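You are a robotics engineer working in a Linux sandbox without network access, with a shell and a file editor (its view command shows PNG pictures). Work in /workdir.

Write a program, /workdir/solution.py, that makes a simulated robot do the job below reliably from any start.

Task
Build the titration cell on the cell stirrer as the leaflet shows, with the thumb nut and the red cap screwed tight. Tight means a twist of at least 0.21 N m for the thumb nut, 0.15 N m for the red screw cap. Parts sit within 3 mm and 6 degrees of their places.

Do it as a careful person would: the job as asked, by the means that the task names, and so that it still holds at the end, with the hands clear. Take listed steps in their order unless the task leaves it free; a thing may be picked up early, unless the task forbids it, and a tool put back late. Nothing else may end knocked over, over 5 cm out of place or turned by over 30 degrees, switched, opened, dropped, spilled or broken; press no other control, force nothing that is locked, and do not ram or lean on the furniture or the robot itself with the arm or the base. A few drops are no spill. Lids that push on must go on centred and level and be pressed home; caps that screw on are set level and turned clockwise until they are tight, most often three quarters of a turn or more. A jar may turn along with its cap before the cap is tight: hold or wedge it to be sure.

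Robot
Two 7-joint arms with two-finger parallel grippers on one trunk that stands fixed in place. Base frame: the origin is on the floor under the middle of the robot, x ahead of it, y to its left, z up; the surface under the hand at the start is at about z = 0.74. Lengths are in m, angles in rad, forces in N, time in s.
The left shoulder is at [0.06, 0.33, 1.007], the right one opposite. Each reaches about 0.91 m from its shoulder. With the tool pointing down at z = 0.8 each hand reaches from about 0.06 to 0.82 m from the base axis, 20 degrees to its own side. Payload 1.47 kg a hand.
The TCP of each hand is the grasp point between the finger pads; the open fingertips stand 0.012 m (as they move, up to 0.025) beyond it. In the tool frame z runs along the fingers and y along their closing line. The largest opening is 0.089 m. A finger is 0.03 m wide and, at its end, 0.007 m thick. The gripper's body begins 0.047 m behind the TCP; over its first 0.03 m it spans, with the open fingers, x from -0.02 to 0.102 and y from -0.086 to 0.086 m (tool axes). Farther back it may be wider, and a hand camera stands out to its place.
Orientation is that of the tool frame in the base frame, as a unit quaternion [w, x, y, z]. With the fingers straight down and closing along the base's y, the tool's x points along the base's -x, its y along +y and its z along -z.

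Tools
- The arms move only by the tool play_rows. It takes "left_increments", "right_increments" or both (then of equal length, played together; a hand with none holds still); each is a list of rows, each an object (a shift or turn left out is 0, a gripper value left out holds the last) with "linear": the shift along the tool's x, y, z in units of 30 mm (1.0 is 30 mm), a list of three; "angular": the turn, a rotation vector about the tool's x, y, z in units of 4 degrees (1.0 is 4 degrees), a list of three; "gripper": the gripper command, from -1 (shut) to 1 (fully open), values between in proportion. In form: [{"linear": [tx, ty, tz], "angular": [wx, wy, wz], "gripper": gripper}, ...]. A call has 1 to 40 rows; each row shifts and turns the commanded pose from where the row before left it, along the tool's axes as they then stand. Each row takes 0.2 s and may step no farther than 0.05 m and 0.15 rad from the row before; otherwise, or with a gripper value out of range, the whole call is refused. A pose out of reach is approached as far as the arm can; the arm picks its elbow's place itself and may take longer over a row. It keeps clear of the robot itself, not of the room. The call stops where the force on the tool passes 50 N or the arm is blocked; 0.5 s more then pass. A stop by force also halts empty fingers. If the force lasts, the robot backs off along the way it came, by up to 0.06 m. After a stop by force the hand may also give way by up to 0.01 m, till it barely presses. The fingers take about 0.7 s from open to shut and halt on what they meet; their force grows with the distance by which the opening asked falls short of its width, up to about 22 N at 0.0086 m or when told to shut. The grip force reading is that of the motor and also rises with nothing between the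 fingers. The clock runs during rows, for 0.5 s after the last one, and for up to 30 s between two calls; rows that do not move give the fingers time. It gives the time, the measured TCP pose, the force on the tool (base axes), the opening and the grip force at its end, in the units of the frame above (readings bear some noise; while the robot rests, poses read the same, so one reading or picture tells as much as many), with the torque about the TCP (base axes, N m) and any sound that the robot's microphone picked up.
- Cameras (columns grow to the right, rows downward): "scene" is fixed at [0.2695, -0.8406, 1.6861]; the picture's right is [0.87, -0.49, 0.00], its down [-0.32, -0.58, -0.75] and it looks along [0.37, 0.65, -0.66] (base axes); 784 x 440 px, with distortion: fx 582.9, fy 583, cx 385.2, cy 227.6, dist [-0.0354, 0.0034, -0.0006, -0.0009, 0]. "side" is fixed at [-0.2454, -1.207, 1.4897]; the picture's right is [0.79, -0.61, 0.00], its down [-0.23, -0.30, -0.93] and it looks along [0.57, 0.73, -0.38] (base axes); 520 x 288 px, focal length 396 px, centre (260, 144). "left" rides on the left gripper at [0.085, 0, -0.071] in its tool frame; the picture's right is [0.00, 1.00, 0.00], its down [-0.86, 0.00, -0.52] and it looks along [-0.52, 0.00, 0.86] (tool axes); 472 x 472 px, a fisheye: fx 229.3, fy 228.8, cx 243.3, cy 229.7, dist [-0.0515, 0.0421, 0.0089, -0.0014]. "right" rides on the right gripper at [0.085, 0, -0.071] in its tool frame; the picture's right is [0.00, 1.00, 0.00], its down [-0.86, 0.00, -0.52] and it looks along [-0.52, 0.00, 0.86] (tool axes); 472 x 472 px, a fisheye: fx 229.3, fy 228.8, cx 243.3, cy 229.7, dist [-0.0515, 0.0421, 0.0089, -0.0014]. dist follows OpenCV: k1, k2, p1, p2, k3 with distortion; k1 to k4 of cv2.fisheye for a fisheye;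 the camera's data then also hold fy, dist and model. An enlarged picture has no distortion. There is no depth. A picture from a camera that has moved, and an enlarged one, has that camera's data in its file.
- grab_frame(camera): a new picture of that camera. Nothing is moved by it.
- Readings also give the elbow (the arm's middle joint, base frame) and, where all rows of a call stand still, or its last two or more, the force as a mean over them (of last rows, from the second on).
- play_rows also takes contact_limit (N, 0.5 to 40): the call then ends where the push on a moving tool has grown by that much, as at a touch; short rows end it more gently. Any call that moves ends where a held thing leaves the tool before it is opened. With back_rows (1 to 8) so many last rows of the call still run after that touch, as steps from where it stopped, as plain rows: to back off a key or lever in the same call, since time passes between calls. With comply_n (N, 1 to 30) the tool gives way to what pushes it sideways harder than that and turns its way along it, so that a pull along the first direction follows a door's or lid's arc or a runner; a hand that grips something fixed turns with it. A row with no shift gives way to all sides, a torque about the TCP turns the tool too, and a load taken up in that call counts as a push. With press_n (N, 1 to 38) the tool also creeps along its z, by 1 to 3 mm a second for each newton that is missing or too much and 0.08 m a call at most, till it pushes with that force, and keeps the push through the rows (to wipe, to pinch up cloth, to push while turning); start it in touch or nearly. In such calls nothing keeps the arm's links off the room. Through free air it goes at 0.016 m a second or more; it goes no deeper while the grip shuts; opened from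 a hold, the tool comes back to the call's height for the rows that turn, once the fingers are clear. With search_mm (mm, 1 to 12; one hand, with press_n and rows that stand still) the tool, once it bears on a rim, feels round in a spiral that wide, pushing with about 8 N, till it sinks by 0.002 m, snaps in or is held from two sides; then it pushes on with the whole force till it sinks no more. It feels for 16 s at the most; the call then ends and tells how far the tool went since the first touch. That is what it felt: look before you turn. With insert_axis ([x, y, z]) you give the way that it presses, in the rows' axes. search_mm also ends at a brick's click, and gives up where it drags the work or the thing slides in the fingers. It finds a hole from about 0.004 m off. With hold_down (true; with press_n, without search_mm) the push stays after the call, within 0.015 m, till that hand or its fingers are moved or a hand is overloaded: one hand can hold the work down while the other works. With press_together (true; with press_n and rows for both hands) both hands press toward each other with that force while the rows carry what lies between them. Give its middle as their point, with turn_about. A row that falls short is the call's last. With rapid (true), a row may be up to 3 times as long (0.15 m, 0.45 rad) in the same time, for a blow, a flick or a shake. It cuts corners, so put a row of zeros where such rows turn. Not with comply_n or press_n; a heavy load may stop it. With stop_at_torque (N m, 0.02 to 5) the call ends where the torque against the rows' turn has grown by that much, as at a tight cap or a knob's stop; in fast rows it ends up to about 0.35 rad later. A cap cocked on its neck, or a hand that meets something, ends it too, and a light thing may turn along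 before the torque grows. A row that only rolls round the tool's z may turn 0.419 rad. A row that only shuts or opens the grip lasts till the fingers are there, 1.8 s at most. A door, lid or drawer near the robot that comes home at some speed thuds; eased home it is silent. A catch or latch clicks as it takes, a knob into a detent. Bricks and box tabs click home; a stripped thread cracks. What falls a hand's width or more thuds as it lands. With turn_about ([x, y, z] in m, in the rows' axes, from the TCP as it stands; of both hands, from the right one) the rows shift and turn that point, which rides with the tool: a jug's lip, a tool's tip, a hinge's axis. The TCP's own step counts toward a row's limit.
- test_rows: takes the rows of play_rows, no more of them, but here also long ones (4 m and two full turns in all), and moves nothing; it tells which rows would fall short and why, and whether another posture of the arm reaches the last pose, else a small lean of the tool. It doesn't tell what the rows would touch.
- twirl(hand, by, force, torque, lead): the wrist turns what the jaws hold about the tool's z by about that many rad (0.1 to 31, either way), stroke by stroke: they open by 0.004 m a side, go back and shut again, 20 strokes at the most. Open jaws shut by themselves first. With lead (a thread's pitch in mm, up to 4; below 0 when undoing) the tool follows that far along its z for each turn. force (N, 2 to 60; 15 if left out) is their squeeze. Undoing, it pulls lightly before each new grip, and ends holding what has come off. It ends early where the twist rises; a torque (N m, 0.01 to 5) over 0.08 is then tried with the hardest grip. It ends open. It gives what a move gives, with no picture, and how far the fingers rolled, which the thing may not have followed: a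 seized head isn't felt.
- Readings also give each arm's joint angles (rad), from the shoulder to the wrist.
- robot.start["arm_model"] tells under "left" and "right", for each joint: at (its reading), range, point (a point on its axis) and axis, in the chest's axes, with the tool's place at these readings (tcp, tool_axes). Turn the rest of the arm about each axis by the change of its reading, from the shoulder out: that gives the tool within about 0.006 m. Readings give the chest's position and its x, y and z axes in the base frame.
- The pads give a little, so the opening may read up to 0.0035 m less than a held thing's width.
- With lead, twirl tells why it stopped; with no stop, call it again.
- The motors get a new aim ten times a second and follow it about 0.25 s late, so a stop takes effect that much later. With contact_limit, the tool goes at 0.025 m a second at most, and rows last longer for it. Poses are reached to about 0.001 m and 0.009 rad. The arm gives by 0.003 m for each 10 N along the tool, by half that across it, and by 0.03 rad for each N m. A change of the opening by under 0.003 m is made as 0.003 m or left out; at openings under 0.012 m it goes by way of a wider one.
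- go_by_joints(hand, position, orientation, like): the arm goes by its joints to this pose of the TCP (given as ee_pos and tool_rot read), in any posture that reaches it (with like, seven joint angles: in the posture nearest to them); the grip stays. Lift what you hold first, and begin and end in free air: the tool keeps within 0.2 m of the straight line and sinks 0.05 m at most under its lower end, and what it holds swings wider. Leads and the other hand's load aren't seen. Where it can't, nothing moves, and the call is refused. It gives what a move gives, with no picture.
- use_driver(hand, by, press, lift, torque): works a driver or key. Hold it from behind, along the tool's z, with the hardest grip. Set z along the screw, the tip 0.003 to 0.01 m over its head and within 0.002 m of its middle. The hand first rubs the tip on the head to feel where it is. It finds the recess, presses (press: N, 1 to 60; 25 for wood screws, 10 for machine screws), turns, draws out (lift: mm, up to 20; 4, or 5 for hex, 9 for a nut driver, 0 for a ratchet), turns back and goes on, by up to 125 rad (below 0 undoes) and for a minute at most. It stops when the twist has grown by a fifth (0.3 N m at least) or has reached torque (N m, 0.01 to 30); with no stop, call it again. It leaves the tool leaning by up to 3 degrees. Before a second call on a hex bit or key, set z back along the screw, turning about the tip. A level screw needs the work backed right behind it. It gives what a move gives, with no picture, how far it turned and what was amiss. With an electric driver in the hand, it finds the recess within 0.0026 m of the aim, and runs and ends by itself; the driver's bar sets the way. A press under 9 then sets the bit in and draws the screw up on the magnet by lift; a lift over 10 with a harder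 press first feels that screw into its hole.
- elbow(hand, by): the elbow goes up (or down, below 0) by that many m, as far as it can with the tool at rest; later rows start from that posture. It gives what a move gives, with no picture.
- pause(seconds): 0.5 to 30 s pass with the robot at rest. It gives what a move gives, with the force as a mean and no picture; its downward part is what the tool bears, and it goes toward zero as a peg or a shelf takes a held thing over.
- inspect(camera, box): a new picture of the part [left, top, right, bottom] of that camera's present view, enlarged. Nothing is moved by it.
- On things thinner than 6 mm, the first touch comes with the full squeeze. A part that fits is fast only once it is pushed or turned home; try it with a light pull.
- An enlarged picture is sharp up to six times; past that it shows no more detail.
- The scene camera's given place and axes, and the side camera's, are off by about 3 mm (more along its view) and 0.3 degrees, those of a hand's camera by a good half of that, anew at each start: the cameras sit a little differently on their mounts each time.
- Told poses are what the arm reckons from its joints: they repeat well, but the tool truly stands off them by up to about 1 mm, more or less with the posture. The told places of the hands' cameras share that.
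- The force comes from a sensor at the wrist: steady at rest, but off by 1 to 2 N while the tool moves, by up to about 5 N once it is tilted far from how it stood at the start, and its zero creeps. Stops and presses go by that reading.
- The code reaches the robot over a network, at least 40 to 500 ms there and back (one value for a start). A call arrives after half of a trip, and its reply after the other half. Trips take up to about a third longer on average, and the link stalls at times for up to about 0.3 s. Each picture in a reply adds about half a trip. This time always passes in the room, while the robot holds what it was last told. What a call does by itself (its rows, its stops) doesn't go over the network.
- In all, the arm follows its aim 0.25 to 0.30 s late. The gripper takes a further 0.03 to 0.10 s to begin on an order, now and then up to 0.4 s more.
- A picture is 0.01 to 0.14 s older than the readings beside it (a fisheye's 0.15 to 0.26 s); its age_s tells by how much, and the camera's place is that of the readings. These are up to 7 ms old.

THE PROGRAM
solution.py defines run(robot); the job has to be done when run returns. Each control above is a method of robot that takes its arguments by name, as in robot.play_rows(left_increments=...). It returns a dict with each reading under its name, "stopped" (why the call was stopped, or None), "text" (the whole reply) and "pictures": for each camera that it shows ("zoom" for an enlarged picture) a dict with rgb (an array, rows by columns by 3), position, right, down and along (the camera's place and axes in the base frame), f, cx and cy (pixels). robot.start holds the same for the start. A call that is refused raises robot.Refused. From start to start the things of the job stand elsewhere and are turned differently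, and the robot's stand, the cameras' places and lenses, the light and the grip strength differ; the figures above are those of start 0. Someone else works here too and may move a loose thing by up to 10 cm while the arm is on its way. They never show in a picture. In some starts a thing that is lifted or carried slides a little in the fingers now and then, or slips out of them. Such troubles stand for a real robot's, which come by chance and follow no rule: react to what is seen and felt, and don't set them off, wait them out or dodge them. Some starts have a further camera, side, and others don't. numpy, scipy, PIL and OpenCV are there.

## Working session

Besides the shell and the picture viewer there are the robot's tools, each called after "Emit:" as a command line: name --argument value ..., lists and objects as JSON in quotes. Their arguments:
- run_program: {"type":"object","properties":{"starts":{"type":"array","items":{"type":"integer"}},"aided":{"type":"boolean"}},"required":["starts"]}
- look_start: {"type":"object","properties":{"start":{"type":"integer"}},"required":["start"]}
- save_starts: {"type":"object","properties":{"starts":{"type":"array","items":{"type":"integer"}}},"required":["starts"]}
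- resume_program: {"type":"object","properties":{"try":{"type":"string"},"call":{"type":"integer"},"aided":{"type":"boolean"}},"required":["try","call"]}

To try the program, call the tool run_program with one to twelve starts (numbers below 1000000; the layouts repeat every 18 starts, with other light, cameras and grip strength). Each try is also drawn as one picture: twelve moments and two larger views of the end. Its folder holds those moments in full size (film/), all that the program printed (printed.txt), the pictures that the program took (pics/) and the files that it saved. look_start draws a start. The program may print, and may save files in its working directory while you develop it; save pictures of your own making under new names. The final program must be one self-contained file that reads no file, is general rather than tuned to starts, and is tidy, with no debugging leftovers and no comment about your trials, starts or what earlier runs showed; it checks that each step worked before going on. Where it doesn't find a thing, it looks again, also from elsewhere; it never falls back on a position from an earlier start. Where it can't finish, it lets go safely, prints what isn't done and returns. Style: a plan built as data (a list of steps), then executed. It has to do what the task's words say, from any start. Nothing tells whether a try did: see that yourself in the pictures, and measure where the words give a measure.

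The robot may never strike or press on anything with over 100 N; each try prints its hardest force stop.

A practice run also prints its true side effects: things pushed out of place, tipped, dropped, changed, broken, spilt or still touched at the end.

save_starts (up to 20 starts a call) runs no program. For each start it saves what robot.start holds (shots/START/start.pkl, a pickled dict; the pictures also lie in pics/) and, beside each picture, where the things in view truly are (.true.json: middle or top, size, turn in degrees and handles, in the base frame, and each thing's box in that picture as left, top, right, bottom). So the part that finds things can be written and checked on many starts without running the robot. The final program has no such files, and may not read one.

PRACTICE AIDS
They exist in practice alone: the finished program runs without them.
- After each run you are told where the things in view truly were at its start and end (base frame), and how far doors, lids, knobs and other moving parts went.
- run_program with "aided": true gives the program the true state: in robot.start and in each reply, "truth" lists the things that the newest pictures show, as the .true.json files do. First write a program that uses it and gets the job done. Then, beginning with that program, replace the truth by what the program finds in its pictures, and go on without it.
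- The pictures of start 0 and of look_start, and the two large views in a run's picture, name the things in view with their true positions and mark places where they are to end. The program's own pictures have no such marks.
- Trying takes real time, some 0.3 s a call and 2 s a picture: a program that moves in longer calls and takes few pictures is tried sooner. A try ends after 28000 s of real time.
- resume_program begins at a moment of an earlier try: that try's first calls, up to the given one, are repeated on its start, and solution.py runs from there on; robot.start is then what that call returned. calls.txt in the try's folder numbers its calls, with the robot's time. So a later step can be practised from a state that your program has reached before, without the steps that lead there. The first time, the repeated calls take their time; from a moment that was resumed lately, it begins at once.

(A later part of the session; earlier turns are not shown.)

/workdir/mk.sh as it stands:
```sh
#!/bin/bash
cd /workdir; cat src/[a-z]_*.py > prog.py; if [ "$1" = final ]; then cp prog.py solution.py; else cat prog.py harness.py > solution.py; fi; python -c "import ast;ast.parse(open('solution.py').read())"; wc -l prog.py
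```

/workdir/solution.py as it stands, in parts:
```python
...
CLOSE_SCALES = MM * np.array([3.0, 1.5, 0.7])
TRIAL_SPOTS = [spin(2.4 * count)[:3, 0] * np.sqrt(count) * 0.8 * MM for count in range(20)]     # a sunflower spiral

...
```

```bash
cd /workdir; ls runs | tail -5
```

```text
058_start132
058_start135
058_start138
058_start141
058_start153
```

```bash
cd /workdir && grep -n "SEARCH_SPOTS" src/*.py; sed -i 's/TRIAL_SPOTS/FEELING_SPOTS/g' src/*.py && ./mk.sh final && awk 'length>120' solution.py; grep -n "FEELING_SPOTS" solution.py; python -m pyflakes solution.py 2>/dev/null; cp solution.py solution_final_0925.py; grep -n "print(" solution.py
```

```text
1642 prog.py
1020:FEELING_SPOTS = [spin(2.4 * count)[:3, 0] * np.sqrt(count) * 0.8 * MM for count in range(20)]     # a sunflower spiral
1305:        for spot in FEELING_SPOTS:
1631:    print(f"Could not {step}: {troubles[-1]}.")
1641:                print(f"Not done: {'; '.join(map(str, PLAN[index:]))}.")
```

Emit:
run_program --starts '[162,163,164,165,166,167,168,169,170,171,172,173]'

```text
start 162: the program ran to its end; ended at 1008 s after 634 calls; force stops 0; side effects: none; picture: runs/059_start162/film.png
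truly, at the start (base frame, m): cell stirrer middle [0.643, 0.005, 0.831], turned -179.0 degrees; glass cell body middle [0.781, 0.189, 0.79], turned 23.0 degrees; stirring disc middle [0.586, -0.212, 0.745], turned -86.0 degrees; cell lid middle [0.62, 0.265, 0.76], turned 141.0 degrees; rubber septum middle [0.726, -0.309, 0.774], turned -73.0 degrees; wide joint sleeve middle [0.69, -0.195, 0.772], turned -73.0 degrees; narrow joint sleeve middle [0.702, -0.233, 0.772], turned -73.0 degrees; narrow joint sleeve middle [0.714, -0.271, 0.772], turned -73.0 degrees; generator electrode middle [0.742, -0.029, 0.785], turned -32.0 degrees; orange drying tube middle [0.751, -0.217, 0.793], turned -73.0 degrees; black indicator electrode middle [0.763, -0.256, 0.796], turned -73.0 degrees; gas inlet tube middle [0.775, -0.294, 0.794], turned -73.0 degrees; thumb nut middle [0.538, 0.07, 0.748], turned 145.0 degrees; red screw cap middle [0.546, -0.006, 0.751], turned -146.0 degrees; brass spacer middle [0.54, -0.605, 0.748], turned 90.0 degrees; brass spacer middle [0.54, -0.655, 0.748], turned 90.0 degrees
truly, at the end (base frame, m): cell stirrer middle [0.643, 0.005, 0.831], turned -178.0 degrees; glass cell body middle [0.643, 0.023, 0.832], turned -15.0 degrees; stirring disc middle [0.643, 0.022, 0.791], turned 125.0 degrees; cell lid middle [0.643, 0.005, 0.896], turned -178.0 degrees; rubber septum middle [0.642, 0.049, 0.917], turned -44.0 degrees; wide joint sleeve middle [0.643, 0.003, 0.893], turned 38.0 degrees; narrow joint sleeve middle [0.668, 0.026, 0.893], turned -95.0 degrees; narrow joint sleeve middle [0.618, 0.025, 0.893], turned -48.0 degrees; generator electrode middle [0.643, 0.003, 0.884], turned -12.0 degrees; orange drying tube middle [0.642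, 0.003, 0.948], turned -52.0 degrees; black indicator electrode middle [0.669, 0.027, 0.891], turned -152.0 degrees; gas inlet tube middle [0.618, 0.025, 0.889], turned -31.0 degrees; thumb nut middle [0.644, -0.045, 0.918], turned 117.0 degrees; red screw cap middle [0.642, 0.049, 0.916], turned 112.0 degrees

start 163: the program ran to its end; ended at 1059 s after 570 calls; force stops 0; side effects: none; picture: runs/059_start163/film.png
truly, at the start (base frame, m): cell stirrer middle [0.66, -0.01, 0.831], turned 168.0 degrees; glass cell body middle [0.456, 0.172, 0.79], turned -45.0 degrees; stirring disc middle [0.685, 0.284, 0.745], turned 0.0 degrees; cell lid middle [0.597, 0.15, 0.76], turned -77.0 degrees; rubber septum middle [0.585, -0.275, 0.774], turned -105.0 degrees; wide joint sleeve middle [0.617, -0.159, 0.772], turned -105.0 degrees; narrow joint sleeve middle [0.606, -0.198, 0.772], turned -105.0 degrees; narrow joint sleeve middle [0.596, -0.236, 0.772], turned -105.0 degrees; generator electrode middle [0.491, -0.212, 0.785], turned 41.0 degrees; orange drying tube middle [0.657, -0.211, 0.793], turned -105.0 degrees; black indicator electrode middle [0.646, -0.25, 0.796], turned -105.0 degrees; gas inlet tube middle [0.635, -0.289, 0.794], turned -105.0 degrees; thumb nut middle [0.733, 0.21, 0.748], turned 132.0 degrees; red screw cap middle [0.53, -0.054, 0.751], turned 21.0 degrees; electrode holder middle [0.626, -0.224, 0.757], turned -105.0 degrees
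truly, at the end (base frame, m): cell stirrer middle [0.66, -0.01, 0.831], turned 168.0 degrees; glass cell body middle [0.663, 0.009, 0.832], turned -58.0 degrees; stirring disc middle [0.664, 0.01, 0.791], turned -33.0 degrees; cell lid middle [0.659, -0.009, 0.896], turned 167.0 degrees; rubber septum middle [0.669, 0.034, 0.917], turned -87.0 degrees; wide joint sleeve middle [0.659, -0.012, 0.893], turned 21.0 degrees; narrow joint sleeve middle [0.689, 0.004, 0.893], turned -110.0 degrees; narrow joint sleeve middle [0.64, 0.016, 0.893], turned -95.0 degrees; generator electrode middle [0.66, -0.013, 0.884], turned 127.0 degrees; orange drying tube middle [0.66, -0.013, 0.948], turned -89.0 degrees; black indicator electrode middle [0.69, 0.004, 0.891], turned -120.0 degrees; gas inlet tube middle [0.64, 0.016, 0.889], turned -80.0 degrees; thumb nut middle [0.649, -0.058, 0.918], turned 93.0 degrees; red screw cap middle [0.669, 0.034, 0.916], turned -154.0 degrees

start 164: the program ran to its end; ended at 884 s after 550 calls; force stops 0; side effects: none; picture: runs/059_start164/film.png
truly, at the start (base frame, m): cell stirrer middle [0.597, 0.02, 0.831], turned -106.0 degrees; glass cell body middle [0.441, 0.115, 0.79], turned 175.0 degrees; stirring disc middle [0.523, -0.132, 0.745], turned -29.0 degrees; cell lid middle [0.661, 0.195, 0.76], turned -76.0 degrees; rubber septum middle [0.638, -0.289, 0.774], turned -77.0 degrees; wide joint sleeve middle [0.61, -0.172, 0.772], turned -77.0 degrees; narrow joint sleeve middle [0.619, -0.211, 0.772], turned -77.0 degrees; narrow joint sleeve middle [0.628, -0.25, 0.772], turned -77.0 degrees; generator electrode middle [0.678, -0.12, 0.785], turned 57.0 degrees; orange drying tube middle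 [0.67, -0.199, 0.793], turned -77.0 degrees; black indicator electrode middle [0.679, -0.238, 0.796], turned -77.0 degrees; gas inlet tube middle [0.688, -0.277, 0.794], turned -77.0 degrees; thumb nut middle [0.546, -0.188, 0.748], turned -61.0 degrees; red screw cap middle [0.382, -0.087, 0.751], turned -180.0 degrees; brass spacer middle [0.49, -0.655, 0.748], turned 90.0 degrees; brass spacer middle [0.49, -0.605, 0.748], turned 90.0 degrees
truly, at the end (base frame, m): cell stirrer middle [0.598, 0.02, 0.831], turned -106.0 degrees; glass cell body middle [0.58, 0.025, 0.832], turned 179.0 degrees; stirring disc middle [0.579, 0.025, 0.791], turned 0.0 degrees; cell lid middle [0.597, 0.02, 0.896], turned -106.0 degrees; rubber septum middle [0.555, 0.032, 0.917], turned -52.0 degrees; wide joint sleeve middle [0.6, 0.019, 0.893], turned -113.0 degrees; narrow joint sleeve middle [0.585, 0.05, 0.893], turned 12.0 degrees; narrow joint sleeve middle [0.571, 0.001, 0.893], turned 28.0 degrees; generator electrode middle [0.601, 0.018, 0.884], turned 21.0 degrees; orange drying tube middle [0.601, 0.019, 0.948], turned -53.0 degrees; black indicator electrode middle [0.586, 0.05, 0.891], turned 27.0 degrees; gas inlet tube middle [0.571, 0.001, 0.889], turned 37.0 degrees; thumb nut middle [0.646, 0.006, 0.918], turned -67.0 degrees; red screw cap middle [0.555, 0.032, 0.916], turned -16.0 degrees

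start 165: the program ran to its end; ended at 1121 s after 635 calls; force stops 0; side effects: none; picture: runs/059_start165/film.png
truly, at the start (base frame, m): cell stirrer middle [0.712, -0.02, 0.831], turned -91.0 degrees; glass cell body middle [0.624, 0.164, 0.79], turned -164.0 degrees; stirring disc middle [0.528, -0.098, 0.745], turned 179.0 degrees; cell lid middle [0.557, 0.308, 0.76], turned 8.0 degrees; rubber septum middle [0.7, -0.291, 0.774], turned -72.0 degrees; wide joint sleeve middle [0.664, -0.176, 0.772], turned -72.0 degrees; narrow joint sleeve middle [0.676, -0.215, 0.772], turned -72.0 degrees; narrow joint sleeve middle [0.688, -0.253, 0.772], turned -72.0 degrees; generator electrode middle [0.516, -0.038, 0.785], turned 20.0 degrees; orange drying tube middle [0.726, -0.199, 0.793], turned -72.0 degrees; black indicator electrode middle [0.738, -0.237, 0.796], turned -72.0 degrees; gas inlet tube middle [0.75, -0.275, 0.794], turned -72.0 degrees; thumb nut middle [0.77, 0.193, 0.748], turned -149.0 degrees; red screw cap middle [0.588, 0.069, 0.751], turned 31.0 degrees; electrode holder middle [0.707, -0.226, 0.757], turned -72.0 degrees
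truly, at the end (base frame, m): cell stirrer middle [0.712, -0.02, 0.831], turned -91.0 degrees; glass cell body middle [0.695, -0.02, 0.832], turned -175.0 degrees; stirring disc middle [0.696, -0.019, 0.791], turned 85.0 degrees; cell lid middle [0.712, -0.02, 0.896], turned -91.0 degrees; rubber septum middle [0.668, -0.019, 0.917], turned -52.0 degrees; wide joint sleeve middle [0.716, -0.02, 0.893], turned -86.0 degrees; narrow joint sleeve middle [0.693, 0.006, 0.893], turned -25.0 degrees; narrow joint sleeve middle [0.692, -0.046, 0.893], turned -110.0 degrees; generator electrode middle [0.716, -0.021, 0.884], turned -43.0 degrees; orange drying tube middle [0.716, -0.02, 0.948], turned -55.0 degrees; black indicator electrode middle [0.693, 0.006, 0.891], turned 35.0 degrees; gas inlet tube middle [0.692, -0.046, 0.889], turned -27.0 degrees; thumb nut middle [0.762, -0.021, 0.918], turned -159.0 degrees; red screw cap middle [0.668, -0.019, 0.916], turned -173.0 degrees

start 166: the program ran to its end; ended at 985 s after 603 calls; force stops 0; side effects: none; picture: runs/059_start166/film.png
truly, at the start (base frame, m): cell stirrer middle [0.386, -0.149, 0.831], turned 114.0 degrees; glass cell body middle [0.383, 0.099, 0.79], turned 38.0 degrees; stirring disc middle [0.608, 0.143, 0.745], turned 132.0 degrees; cell lid middle [0.469, 0.301, 0.76], turned -99.0 degrees; rubber septum middle [0.565, -0.304, 0.774], turned -99.0 degrees; wide joint sleeve middle [0.582, -0.185, 0.772], turned -99.0 degrees; narrow joint sleeve middle [0.576, -0.225, 0.772], turned -99.0 degrees; narrow joint sleeve middle [0.571, -0.265, 0.772], turned -99.0 degrees; generator electrode middle [0.678, -0.075, 0.785], turned 149.0 degrees; orange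 drying tube middle [0.628, -0.233, 0.793], turned -99.0 degrees; black indicator electrode middle [0.622, -0.272, 0.796], turned -99.0 degrees; gas inlet tube middle [0.616, -0.312, 0.794], turned -99.0 degrees; thumb nut middle [0.407, -0.036, 0.748], turned 164.0 degrees; red screw cap middle [0.605, 0.025, 0.751], turned -106.0 degrees; electrode holder middle [0.599, -0.249, 0.757], turned -99.0 degrees; turntable knob middle [0.5, -0.495, 0.748], turned 90.0 degrees
truly, at the end (base frame, m): cell stirrer middle [0.386, -0.15, 0.831], turned 114.0 degrees; glass cell body middle [0.403, -0.142, 0.832], turned 22.0 degrees; stirring disc middle [0.404, -0.142, 0.791], turned 122.0 degrees; cell lid middle [0.387, -0.15, 0.896], turned 114.0 degrees; rubber septum middle [0.427, -0.132, 0.917], turned -77.0 degrees; wide joint sleeve middle [0.384, -0.151, 0.893], turned -95.0 degrees; narrow joint sleeve middle [0.416, -0.165, 0.893], turned -113.0 degrees; narrow joint sleeve middle [0.395, -0.118, 0.893], turned 116.0 degrees; generator electrode middle [0.384, -0.15, 0.884], turned 154.0 degrees; orange drying tube middle [0.384, -0.151, 0.948], turned -82.0 degrees; black indicator electrode middle [0.416, -0.165, 0.891], turned -104.0 degrees; gas inlet tube middle [0.396, -0.118, 0.889], turned -133.0 degrees; thumb nut middle [0.341, -0.17, 0.918], turned 50.0 degrees; red screw cap middle [0.427, -0.132, 0.916], turned 37.0 degrees

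start 167: the program ran to its end; ended at 1022 s after 701 calls; force stops 0; side effects: none; picture: runs/059_start167/film.png
truly, at the start (base frame, m): cell stirrer middle [0.663, -0.089, 0.831], turned -84.0 degrees; glass cell body middle [0.577, 0.042, 0.79], turned 14.0 degrees; stirring disc middle [0.481, -0.179, 0.745], turned 103.0 degrees; cell lid middle [0.724, 0.242, 0.76], turned -141.0 degrees; rubber septum middle [0.652, -0.314, 0.774], turned -95.0 degrees; wide joint sleeve middle [0.662, -0.195, 0.772], turned -95.0 degrees; narrow joint sleeve middle [0.658, -0.235, 0.772], turned -95.0 degrees; narrow joint sleeve middle [0.655, -0.275, 0.772], turned -95.0 degrees; generator electrode middle [0.611, 0.145, 0.785], turned -158.0 degrees; orange drying tube middle [0.71, -0.239, 0.793], turned -95.0 degrees; black indicator electrode middle [0.707, -0.279, 0.796], turned -95.0 degrees; gas inlet tube middle [0.704, -0.319, 0.794], turned -95.0 degrees; thumb nut middle [0.552, 0.152, 0.748], turned -27.0 degrees; red screw cap middle [0.403, -0.084, 0.751], turned -175.0 degrees; electrode holder middle [0.683, -0.257, 0.757], turned -95.0 degrees
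truly, at the end (base frame, m): cell stirrer middle [0.663, -0.089, 0.831], turned -85.0 degrees; glass cell body middle [0.644, -0.09, 0.832], turned -11.0 degrees; stirring disc middle [0.644, -0.091, 0.791], turned 96.0 degrees; cell lid middle [0.663, -0.09, 0.896], turned -85.0 degrees; rubber septum middle [0.619, -0.093, 0.917], turned -70.0 degrees; wide joint sleeve middle [0.666, -0.09, 0.893], turned -69.0 degrees; narrow joint sleeve middle [0.641, -0.066, 0.893], turned -113.0 degrees; narrow joint sleeve middle [0.646, -0.117, 0.893], turned 93.0 degrees; generator electrode middle [0.666, -0.089, 0.884], turned 167.0 degrees; orange drying tube middle [0.666, -0.089, 0.948], turned -79.0 degrees; black indicator electrode middle [0.641, -0.066, 0.891], turned -119.0 degrees; gas inlet tube middle [0.646, -0.117, 0.889], turned 40.0 degrees; thumb nut middle [0.712, -0.085, 0.918], turned -65.0 degrees; red screw cap middle [0.619, -0.094, 0.916], turned -20.0 degrees

start 168: the program ran to its end; ended at 1082 s after 565 calls; force stops 0; side effects: none; picture: runs/059_start168/film.png
truly, at the start (base frame, m): cell stirrer middle [0.668, -0.079, 0.831], turned -100.0 degrees; glass cell body middle [0.689, 0.082, 0.79], turned -12.0 degrees; stirring disc middle [0.539, 0.111, 0.745], turned 141.0 degrees; cell lid middle [0.574, 0.307, 0.76], turned 45.0 degrees; rubber septum middle [0.615, -0.315, 0.774], turned -98.0 degrees; wide joint sleeve middle [0.631, -0.196, 0.772], turned -98.0 degrees; narrow joint sleeve middle [0.626, -0.236, 0.772], turned -98.0 degrees; narrow joint sleeve middle [0.621, -0.276, 0.772], turned -98.0 degrees; generator electrode middle [0.47, -0.275, 0.785], turned 90.0 degrees; orange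 drying tube middle [0.678, -0.243, 0.793], turned -98.0 degrees; black indicator electrode middle [0.672, -0.282, 0.796], turned -98.0 degrees; gas inlet tube middle [0.667, -0.322, 0.794], turned -98.0 degrees; thumb nut middle [0.507, 0.196, 0.748], turned 178.0 degrees; red screw cap middle [0.486, -0.207, 0.751], turned -174.0 degrees; brass spacer middle [0.54, -0.605, 0.748], turned 90.0 degrees; brass spacer middle [0.54, -0.655, 0.748], turned 90.0 degrees
truly, at the end (base frame, m): cell stirrer middle [0.668, -0.08, 0.831], turned -101.0 degrees; glass cell body middle [0.65, -0.077, 0.832], turned -23.0 degrees; stirring disc middle [0.65, -0.078, 0.791], turned 138.0 degrees; cell lid middle [0.668, -0.08, 0.896], turned -100.0 degrees; rubber septum middle [0.625, -0.071, 0.917], turned -79.0 degrees; wide joint sleeve middle [0.671, -0.08, 0.893], turned -117.0 degrees; narrow joint sleeve middle [0.653, -0.05, 0.893], turned 10.0 degrees; narrow joint sleeve middle [0.644, -0.101, 0.893], turned -97.0 degrees; generator electrode middle [0.671, -0.081, 0.884], turned 71.0 degrees; orange drying tube middle [0.671, -0.081, 0.948], turned -88.0 degrees; black indicator electrode middle [0.653, -0.05, 0.891], turned -137.0 degrees; gas inlet tube middle [0.644, -0.101, 0.889], turned -158.0 degrees; thumb nut middle [0.717, -0.089, 0.918], turned 130.0 degrees; red screw cap middle [0.625, -0.072, 0.916], turned -10.0 degrees

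start 169: the program ran to its end; ended at 1066 s after 646 calls; force stops 0; side effects: none; picture: runs/059_start169/film.png
truly, at the start (base frame, m): cell stirrer middle [0.609, -0.068, 0.831], turned -92.0 degrees; glass cell body middle [0.418, 0.094, 0.79], turned -56.0 degrees; stirring disc middle [0.639, 0.152, 0.745], turned -39.0 degrees; cell lid middle [0.75, 0.244, 0.76], turned -75.0 degrees; rubber septum middle [0.668, -0.28, 0.774], turned -114.0 degrees; wide joint sleeve middle [0.716, -0.17, 0.772], turned -114.0 degrees; narrow joint sleeve middle [0.7, -0.206, 0.772], turned -114.0 degrees; narrow joint sleeve middle [0.684, -0.243, 0.772], turned -114.0 degrees; generator electrode middle [0.588, -0.235, 0.785], turned -61.0 degrees; orange drying tube middle [0.748, -0.228, 0.793], turned -114.0 degrees; black indicator electrode middle [0.731, -0.264, 0.796], turned -114.0 degrees; gas inlet tube middle [0.715, -0.301, 0.794], turned -114.0 degrees; thumb nut middle [0.693, 0.059, 0.748], turned 168.0 degrees; red screw cap middle [0.476, -0.07, 0.751], turned 26.0 degrees; brass spacer middle [0.54, -0.605, 0.748], turned 90.0 degrees; brass spacer middle [0.54, -0.655, 0.748], turned 90.0 degrees
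truly, at the end (base frame, m): cell stirrer middle [0.609, -0.068, 0.831], turned -92.0 degrees; glass cell body middle [0.591, -0.068, 0.832], turned -98.0 degrees; stirring disc middle [0.592, -0.068, 0.791], turned -36.0 degrees; cell lid middle [0.609, -0.068, 0.896], turned -93.0 degrees; rubber septum middle [0.564, -0.065, 0.917], turned -86.0 degrees; wide joint sleeve middle [0.612, -0.067, 0.893], turned -127.0 degrees; narrow joint sleeve middle [0.59, -0.041, 0.893], turned -117.0 degrees; narrow joint sleeve middle [0.588, -0.092, 0.893], turned 84.0 degrees; generator electrode middle [0.613, -0.067, 0.884], turned -73.0 degrees; orange drying tube middle [0.613, -0.067, 0.948], turned -110.0 degrees; black indicator electrode middle [0.59, -0.04, 0.891], turned -127.0 degrees; gas inlet tube middle [0.589, -0.092, 0.889], turned -159.0 degrees; thumb nut middle [0.659, -0.07, 0.918], turned 83.0 degrees; red screw cap middle [0.565, -0.066, 0.916], turned -178.0 degrees

start 170: the program ran to its end; ended at 944 s after 577 calls; force stops 0; side effects: none; picture: runs/059_start170/film.png
truly, at the start (base frame, m): cell stirrer middle [0.658, 0.046, 0.831], turned -24.0 degrees; glass cell body middle [0.463, 0.027, 0.79], turned 14.0 degrees; stirring disc middle [0.605, 0.195, 0.745], turned 153.0 degrees; cell lid middle [0.684, 0.342, 0.76], turned 65.0 degrees; rubber septum middle [0.616, -0.286, 0.774], turned -100.0 degrees; wide joint sleeve middle [0.637, -0.168, 0.772], turned -100.0 degrees; narrow joint sleeve middle [0.63, -0.207, 0.772], turned -100.0 degrees; narrow joint sleeve middle [0.623, -0.247, 0.772], turned -100.0 degrees; generator electrode middle [0.499, -0.214, 0.785], turned 90.0 degrees; orange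 drying tube middle [0.681, -0.217, 0.793], turned -100.0 degrees; black indicator electrode middle [0.674, -0.256, 0.796], turned -100.0 degrees; gas inlet tube middle [0.667, -0.295, 0.794], turned -100.0 degrees; thumb nut middle [0.495, 0.18, 0.748], turned -37.0 degrees; red screw cap middle [0.558, -0.335, 0.751], turned 45.0 degrees; brass spacer middle [0.49, -0.655, 0.748], turned 90.0 degrees; brass spacer middle [0.49, -0.605, 0.748], turned 90.0 degrees
truly, at the end (base frame, m): cell stirrer middle [0.657, 0.046, 0.831], turned -24.0 degrees; glass cell body middle [0.65, 0.029, 0.832], turned -21.0 degrees; stirring disc middle [0.65, 0.027, 0.791], turned 133.0 degrees; cell lid middle [0.658, 0.047, 0.896], turned -24.0 degrees; rubber septum middle [0.64, 0.006, 0.917], turned -75.0 degrees; wide joint sleeve middle [0.659, 0.05, 0.893], turned -55.0 degrees; narrow joint sleeve middle [0.626, 0.039, 0.893], turned 4.0 degrees; narrow joint sleeve middle [0.673, 0.018, 0.893], turned -85.0 degrees; generator electrode middle [0.659, 0.05, 0.884], turned 91.0 degrees; orange drying tube middle [0.659, 0.05, 0.948], turned -75.0 degrees; black indicator electrode middle [0.626, 0.039, 0.891], turned -95.0 degrees; gas inlet tube middle [0.673, 0.019, 0.889], turned -75.0 degrees; thumb nut middle [0.678, 0.092, 0.918], turned -61.0 degrees; red screw cap middle [0.64, 0.006, 0.916], turned -111.0 degrees

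start 171: the program ran to its end; ended at 1219 s after 589 calls; force stops 0; side effects: none; picture: runs/059_start171/film.png
truly, at the start (base frame, m): cell stirrer middle [0.583, 0.09, 0.831], turned 161.0 degrees; glass cell body middle [0.378, 0.037, 0.79], turned 12.0 degrees; stirring disc middle [0.667, -0.077, 0.745], turned -43.0 degrees; cell lid middle [0.765, 0.276, 0.76], turned 66.0 degrees; rubber septum middle [0.516, -0.287, 0.774], turned -99.0 degrees; wide joint sleeve middle [0.536, -0.168, 0.772], turned -99.0 degrees; narrow joint sleeve middle [0.529, -0.208, 0.772], turned -99.0 degrees; narrow joint sleeve middle [0.523, -0.247, 0.772], turned -99.0 degrees; generator electrode middle [0.563, -0.356, 0.785], turned -42.0 degrees; orange drying tube middle [0.581, -0.216, 0.793], turned -99.0 degrees; black indicator electrode middle [0.574, -0.255, 0.796], turned -99.0 degrees; gas inlet tube middle [0.568, -0.295, 0.794], turned -99.0 degrees; thumb nut middle [0.543, 0.252, 0.748], turned -164.0 degrees; red screw cap middle [0.654, -0.316, 0.751], turned -18.0 degrees; electrode holder middle [0.552, -0.232, 0.757], turned -99.0 degrees
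truly, at the end (base frame, m): cell stirrer middle [0.583, 0.09, 0.831], turned 161.0 degrees; glass cell body middle [0.59, 0.107, 0.832], turned 82.0 degrees; stirring disc middle [0.59, 0.108, 0.791], turned -26.0 degrees; cell lid middle [0.583, 0.09, 0.896], turned 161.0 degrees; rubber septum middle [0.598, 0.131, 0.917], turned -35.0 degrees; wide joint sleeve middle [0.583, 0.087, 0.893], turned -159.0 degrees; narrow joint sleeve middle [0.615, 0.1, 0.893], turned -98.0 degrees; narrow joint sleeve middle [0.567, 0.117, 0.893], turned -90.0 degrees; generator electrode middle [0.583, 0.086, 0.884], turned 29.0 degrees; orange drying tube middle [0.583, 0.086, 0.948], turned -69.0 degrees; black indicator electrode middle [0.615, 0.1, 0.891], turned -89.0 degrees; gas inlet tube middle [0.567, 0.118, 0.889], turned -73.0 degrees; thumb nut middle [0.566, 0.042, 0.918], turned 160.0 degrees; red screw cap middle [0.598, 0.132, 0.916], turned 161.0 degrees

start 172: the program ran to its end; ended at 1022 s after 568 calls; force stops 0; side effects: none; picture: runs/059_start172/film.png
truly, at the start (base frame, m): cell stirrer middle [0.429, 0.28, 0.831], turned 46.0 degrees; glass cell body middle [0.587, 0.06, 0.79], turned 28.0 degrees; stirring disc middle [0.555, -0.069, 0.745], turned 161.0 degrees; cell lid middle [0.77, 0.197, 0.76], turned -121.0 degrees; rubber septum middle [0.648, -0.322, 0.774], turned -83.0 degrees; wide joint sleeve middle [0.633, -0.203, 0.772], turned -83.0 degrees; narrow joint sleeve middle [0.638, -0.242, 0.772], turned -83.0 degrees; narrow joint sleeve middle [0.643, -0.282, 0.772], turned -83.0 degrees; generator electrode middle [0.499, 0.075, 0.785], turned -150.0 degrees; orange drying tube middle [0.69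, -0.236, 0.793], turned -83.0 degrees; black indicator electrode middle [0.695, -0.275, 0.796], turned -83.0 degrees; gas inlet tube middle [0.7, -0.315, 0.794], turned -83.0 degrees; thumb nut middle [0.646, -0.096, 0.748], turned 57.0 degrees; red screw cap middle [0.556, -0.215, 0.751], turned -137.0 degrees; brass spacer middle [0.49, -0.655, 0.748], turned 90.0 degrees; brass spacer middle [0.49, -0.605, 0.748], turned 90.0 degrees
truly, at the end (base frame, m): cell stirrer middle [0.429, 0.281, 0.831], turned 46.0 degrees; glass cell body middle [0.442, 0.267, 0.832], turned 54.0 degrees; stirring disc middle [0.442, 0.268, 0.791], turned 170.0 degrees; cell lid middle [0.429, 0.281, 0.896], turned 46.0 degrees; rubber septum middle [0.46, 0.25, 0.917], turned -23.0 degrees; wide joint sleeve middle [0.427, 0.283, 0.893], turned -16.0 degrees; narrow joint sleeve middle [0.426, 0.249, 0.893], turned -84.0 degrees; narrow joint sleeve middle [0.462, 0.286, 0.893], turned -8.0 degrees; generator electrode middle [0.427, 0.283, 0.884], turned -162.0 degrees; orange drying tube middle [0.427, 0.283, 0.948], turned -15.0 degrees; black indicator electrode middle [0.427, 0.249, 0.891], turned 25.0 degrees; gas inlet tube middle [0.462, 0.286, 0.889], turned -23.0 degrees; thumb nut middle [0.393, 0.315, 0.918], turned 5.0 degrees; red screw cap middle [0.461, 0.25, 0.916], turned 66.0 degrees

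start 173: the program ran to its end; ended at 951 s after 548 calls; force stops 0; side effects: none; picture: runs/059_start173/film.png
truly, at the start (base frame, m): cell stirrer middle [0.625, -0.033, 0.831], turned -173.0 degrees; glass cell body middle [0.555, 0.12, 0.79], turned 107.0 degrees; stirring disc middle [0.475, 0.022, 0.745], turned -27.0 degrees; cell lid middle [0.552, 0.289, 0.76], turned -127.0 degrees; rubber septum middle [0.562, -0.326, 0.774], turned -93.0 degrees; wide joint sleeve middle [0.569, -0.206, 0.772], turned -93.0 degrees; narrow joint sleeve middle [0.566, -0.246, 0.772], turned -93.0 degrees; narrow joint sleeve middle [0.564, -0.286, 0.772], turned -93.0 degrees; generator electrode middle [0.715, -0.291, 0.785], turned -1.0 degrees; orange drying tube middle [0.618, -0.248, 0.793], turned -93.0 degrees; black indicator electrode middle [0.616, -0.288, 0.796], turned -93.0 degrees; gas inlet tube middle [0.614, -0.328, 0.794], turned -93.0 degrees; thumb nut middle [0.698, 0.094, 0.748], turned -9.0 degrees; red screw cap middle [0.428, -0.275, 0.751], turned -110.0 degrees; electrode holder middle [0.591, -0.267, 0.757], turned -93.0 degrees; turntable knob middle [0.5, -0.495, 0.748], turned 90.0 degrees
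truly, at the end (base frame, m): cell stirrer middle [0.625, -0.033, 0.831], turned -173.0 degrees; glass cell body middle [0.623, -0.014, 0.832], turned 124.0 degrees; stirring disc middle [0.622, -0.014, 0.791], turned -49.0 degrees; cell lid middle [0.625, -0.033, 0.896], turned -173.0 degrees; rubber septum middle [0.619, 0.011, 0.917], turned -86.0 degrees; wide joint sleeve middle [0.625, -0.035, 0.893], turned -16.0 degrees; narrow joint sleeve middle [0.648, -0.009, 0.893], turned -130.0 degrees; narrow joint sleeve middle [0.597, -0.016, 0.893], turned -176.0 degrees; generator electrode middle [0.625, -0.035, 0.884], turned 97.0 degrees; orange drying tube middle [0.625, -0.034, 0.948], turned -77.0 degrees; black indicator electrode middle [0.649, -0.009, 0.891], turned 153.0 degrees; gas inlet tube middle [0.597, -0.015, 0.889], turned -59.0 degrees; thumb nut middle [0.631, -0.082, 0.918], turned -42.0 degrees; red screw cap middle [0.62, 0.011, 0.916], turned 73.0 degrees
```

View /workdir/runs/059_start170/film.png

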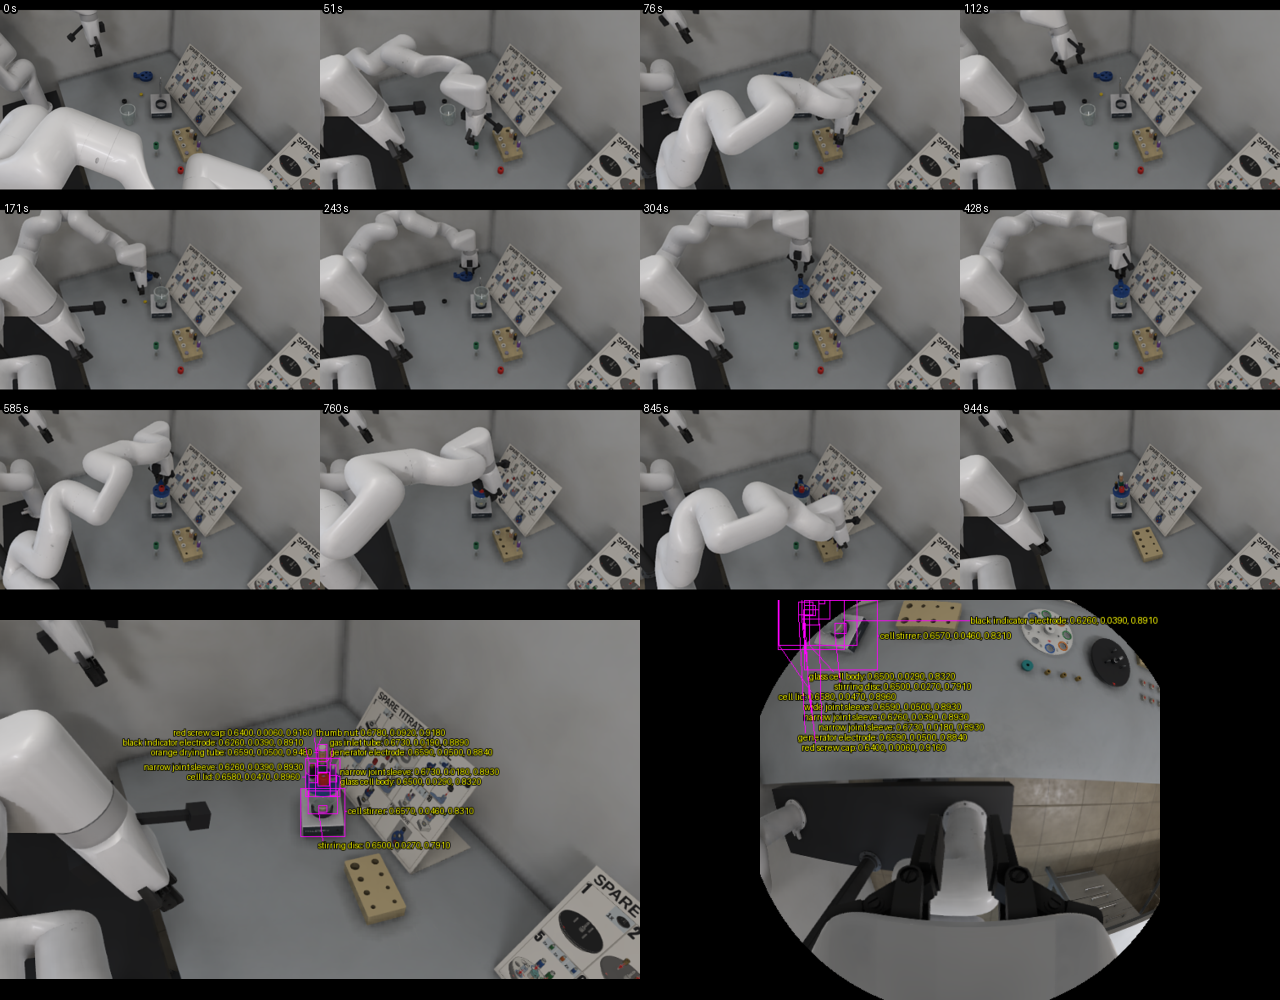

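```bash
cd /workdir; ls runs/059_start170; for d in runs/059_*; do echo "$d: $(wc -c < $d/printed.txt)"; done; head -c 1500 runs/059_start170/calls.txt; tail -n 8 runs/059_start170/calls.txt | cut -c1-300
```

```text
calls.txt
film
film.png
pics
printed.txt
solution.py
runs/059_start162: 0
runs/059_start163: 0
runs/059_start164: 0
runs/059_start165: 0
runs/059_start166: 0
runs/059_start167: 0
runs/059_start168: 0
runs/059_start169: 0
runs/059_start170: 0
runs/059_start171: 0
runs/059_start172: 0
runs/059_start173: 0
1 0.8 s play_rows
2 4.7 s go_by_joints
3 5.8 s pause
4 5.9 s inspect
5 7.7 s go_by_joints
6 8.8 s pause
7 8.8 s inspect
8 10.5 s go_by_joints
9 11.6 s pause
10 11.7 s inspect
11 14.1 s go_by_joints
12 15.0 s play_rows
13 15.9 s go_by_joints
14 19.6 s go_by_joints
15 20.7 s pause
16 20.8 s inspect
17 22.7 s go_by_joints
18 23.8 s pause
19 23.8 s inspect
20 26.1 s go_by_joints
21 27.2 s pause
22 27.3 s inspect
23 30.0 s go_by_joints
24 43.2 s go_by_joints
25 46.7 s go_by_joints
26 47.8 s pause
27 47.9 s inspect
28 51.4 s go_by_joints
29 52.5 s pause
30 52.5 s inspect
31 56.0 s go_by_joints
32 57.0 s pause
33 57.1 s inspect
34 58.9 s go_by_joints
35 59.9 s pause
36 60.0 s inspect
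37 62.6 s go_by_joints
38 63.7 s pause
39 63.8 s inspect
40 66.4 s go_by_joints
41 67.5 s pause
42 67.6 s inspect
43 70.8 s go_by_joints
44 71.8 s go_by_joints
45 76.0 s go_by_joints
46 77.2 s pause
47 77.3 s inspect
48 80.8 s go_by_joints
49 81.8 s pause
50 81.9 s inspect
51 85.4 s go_by_joints
52 86.4 s pause
53 86.5 s inspect
54 88.6 s go_by_joints
55 89.7 s pause
56 89.8 s inspect
57 93.9 s go_by_joints
58 95.0 s pause
59 95.1 s inspect
60 98.4 s go_by_joints
61 99.5 s pause
62 99.6 s inspect
63 105.3 s go_by_joints
64 107.8 s go_by_joints
65 109.6 s go_by_joints
66 110.7 s pause
67 110.8 s inspect
68 112.2 s play_rows
69 114.0 s go_by_joints
70 115.0 s pause
71 115.1 s inspect
72 116.0 s play_rows
73 118.6 s play_rows
74 120.6 s play_rows
75 122.4 s play_rows
76 123.8 s play_rows
77 125.7 s go_by_j570 934.5 s play_rows
571 935.5 s play_rows
572 937.6 s play_rows
573 938.7 s pause
574 938.8 s inspect
575 939.7 s play_rows
576 940.7 s play_rows
577 943.6 s go_by_joints
```

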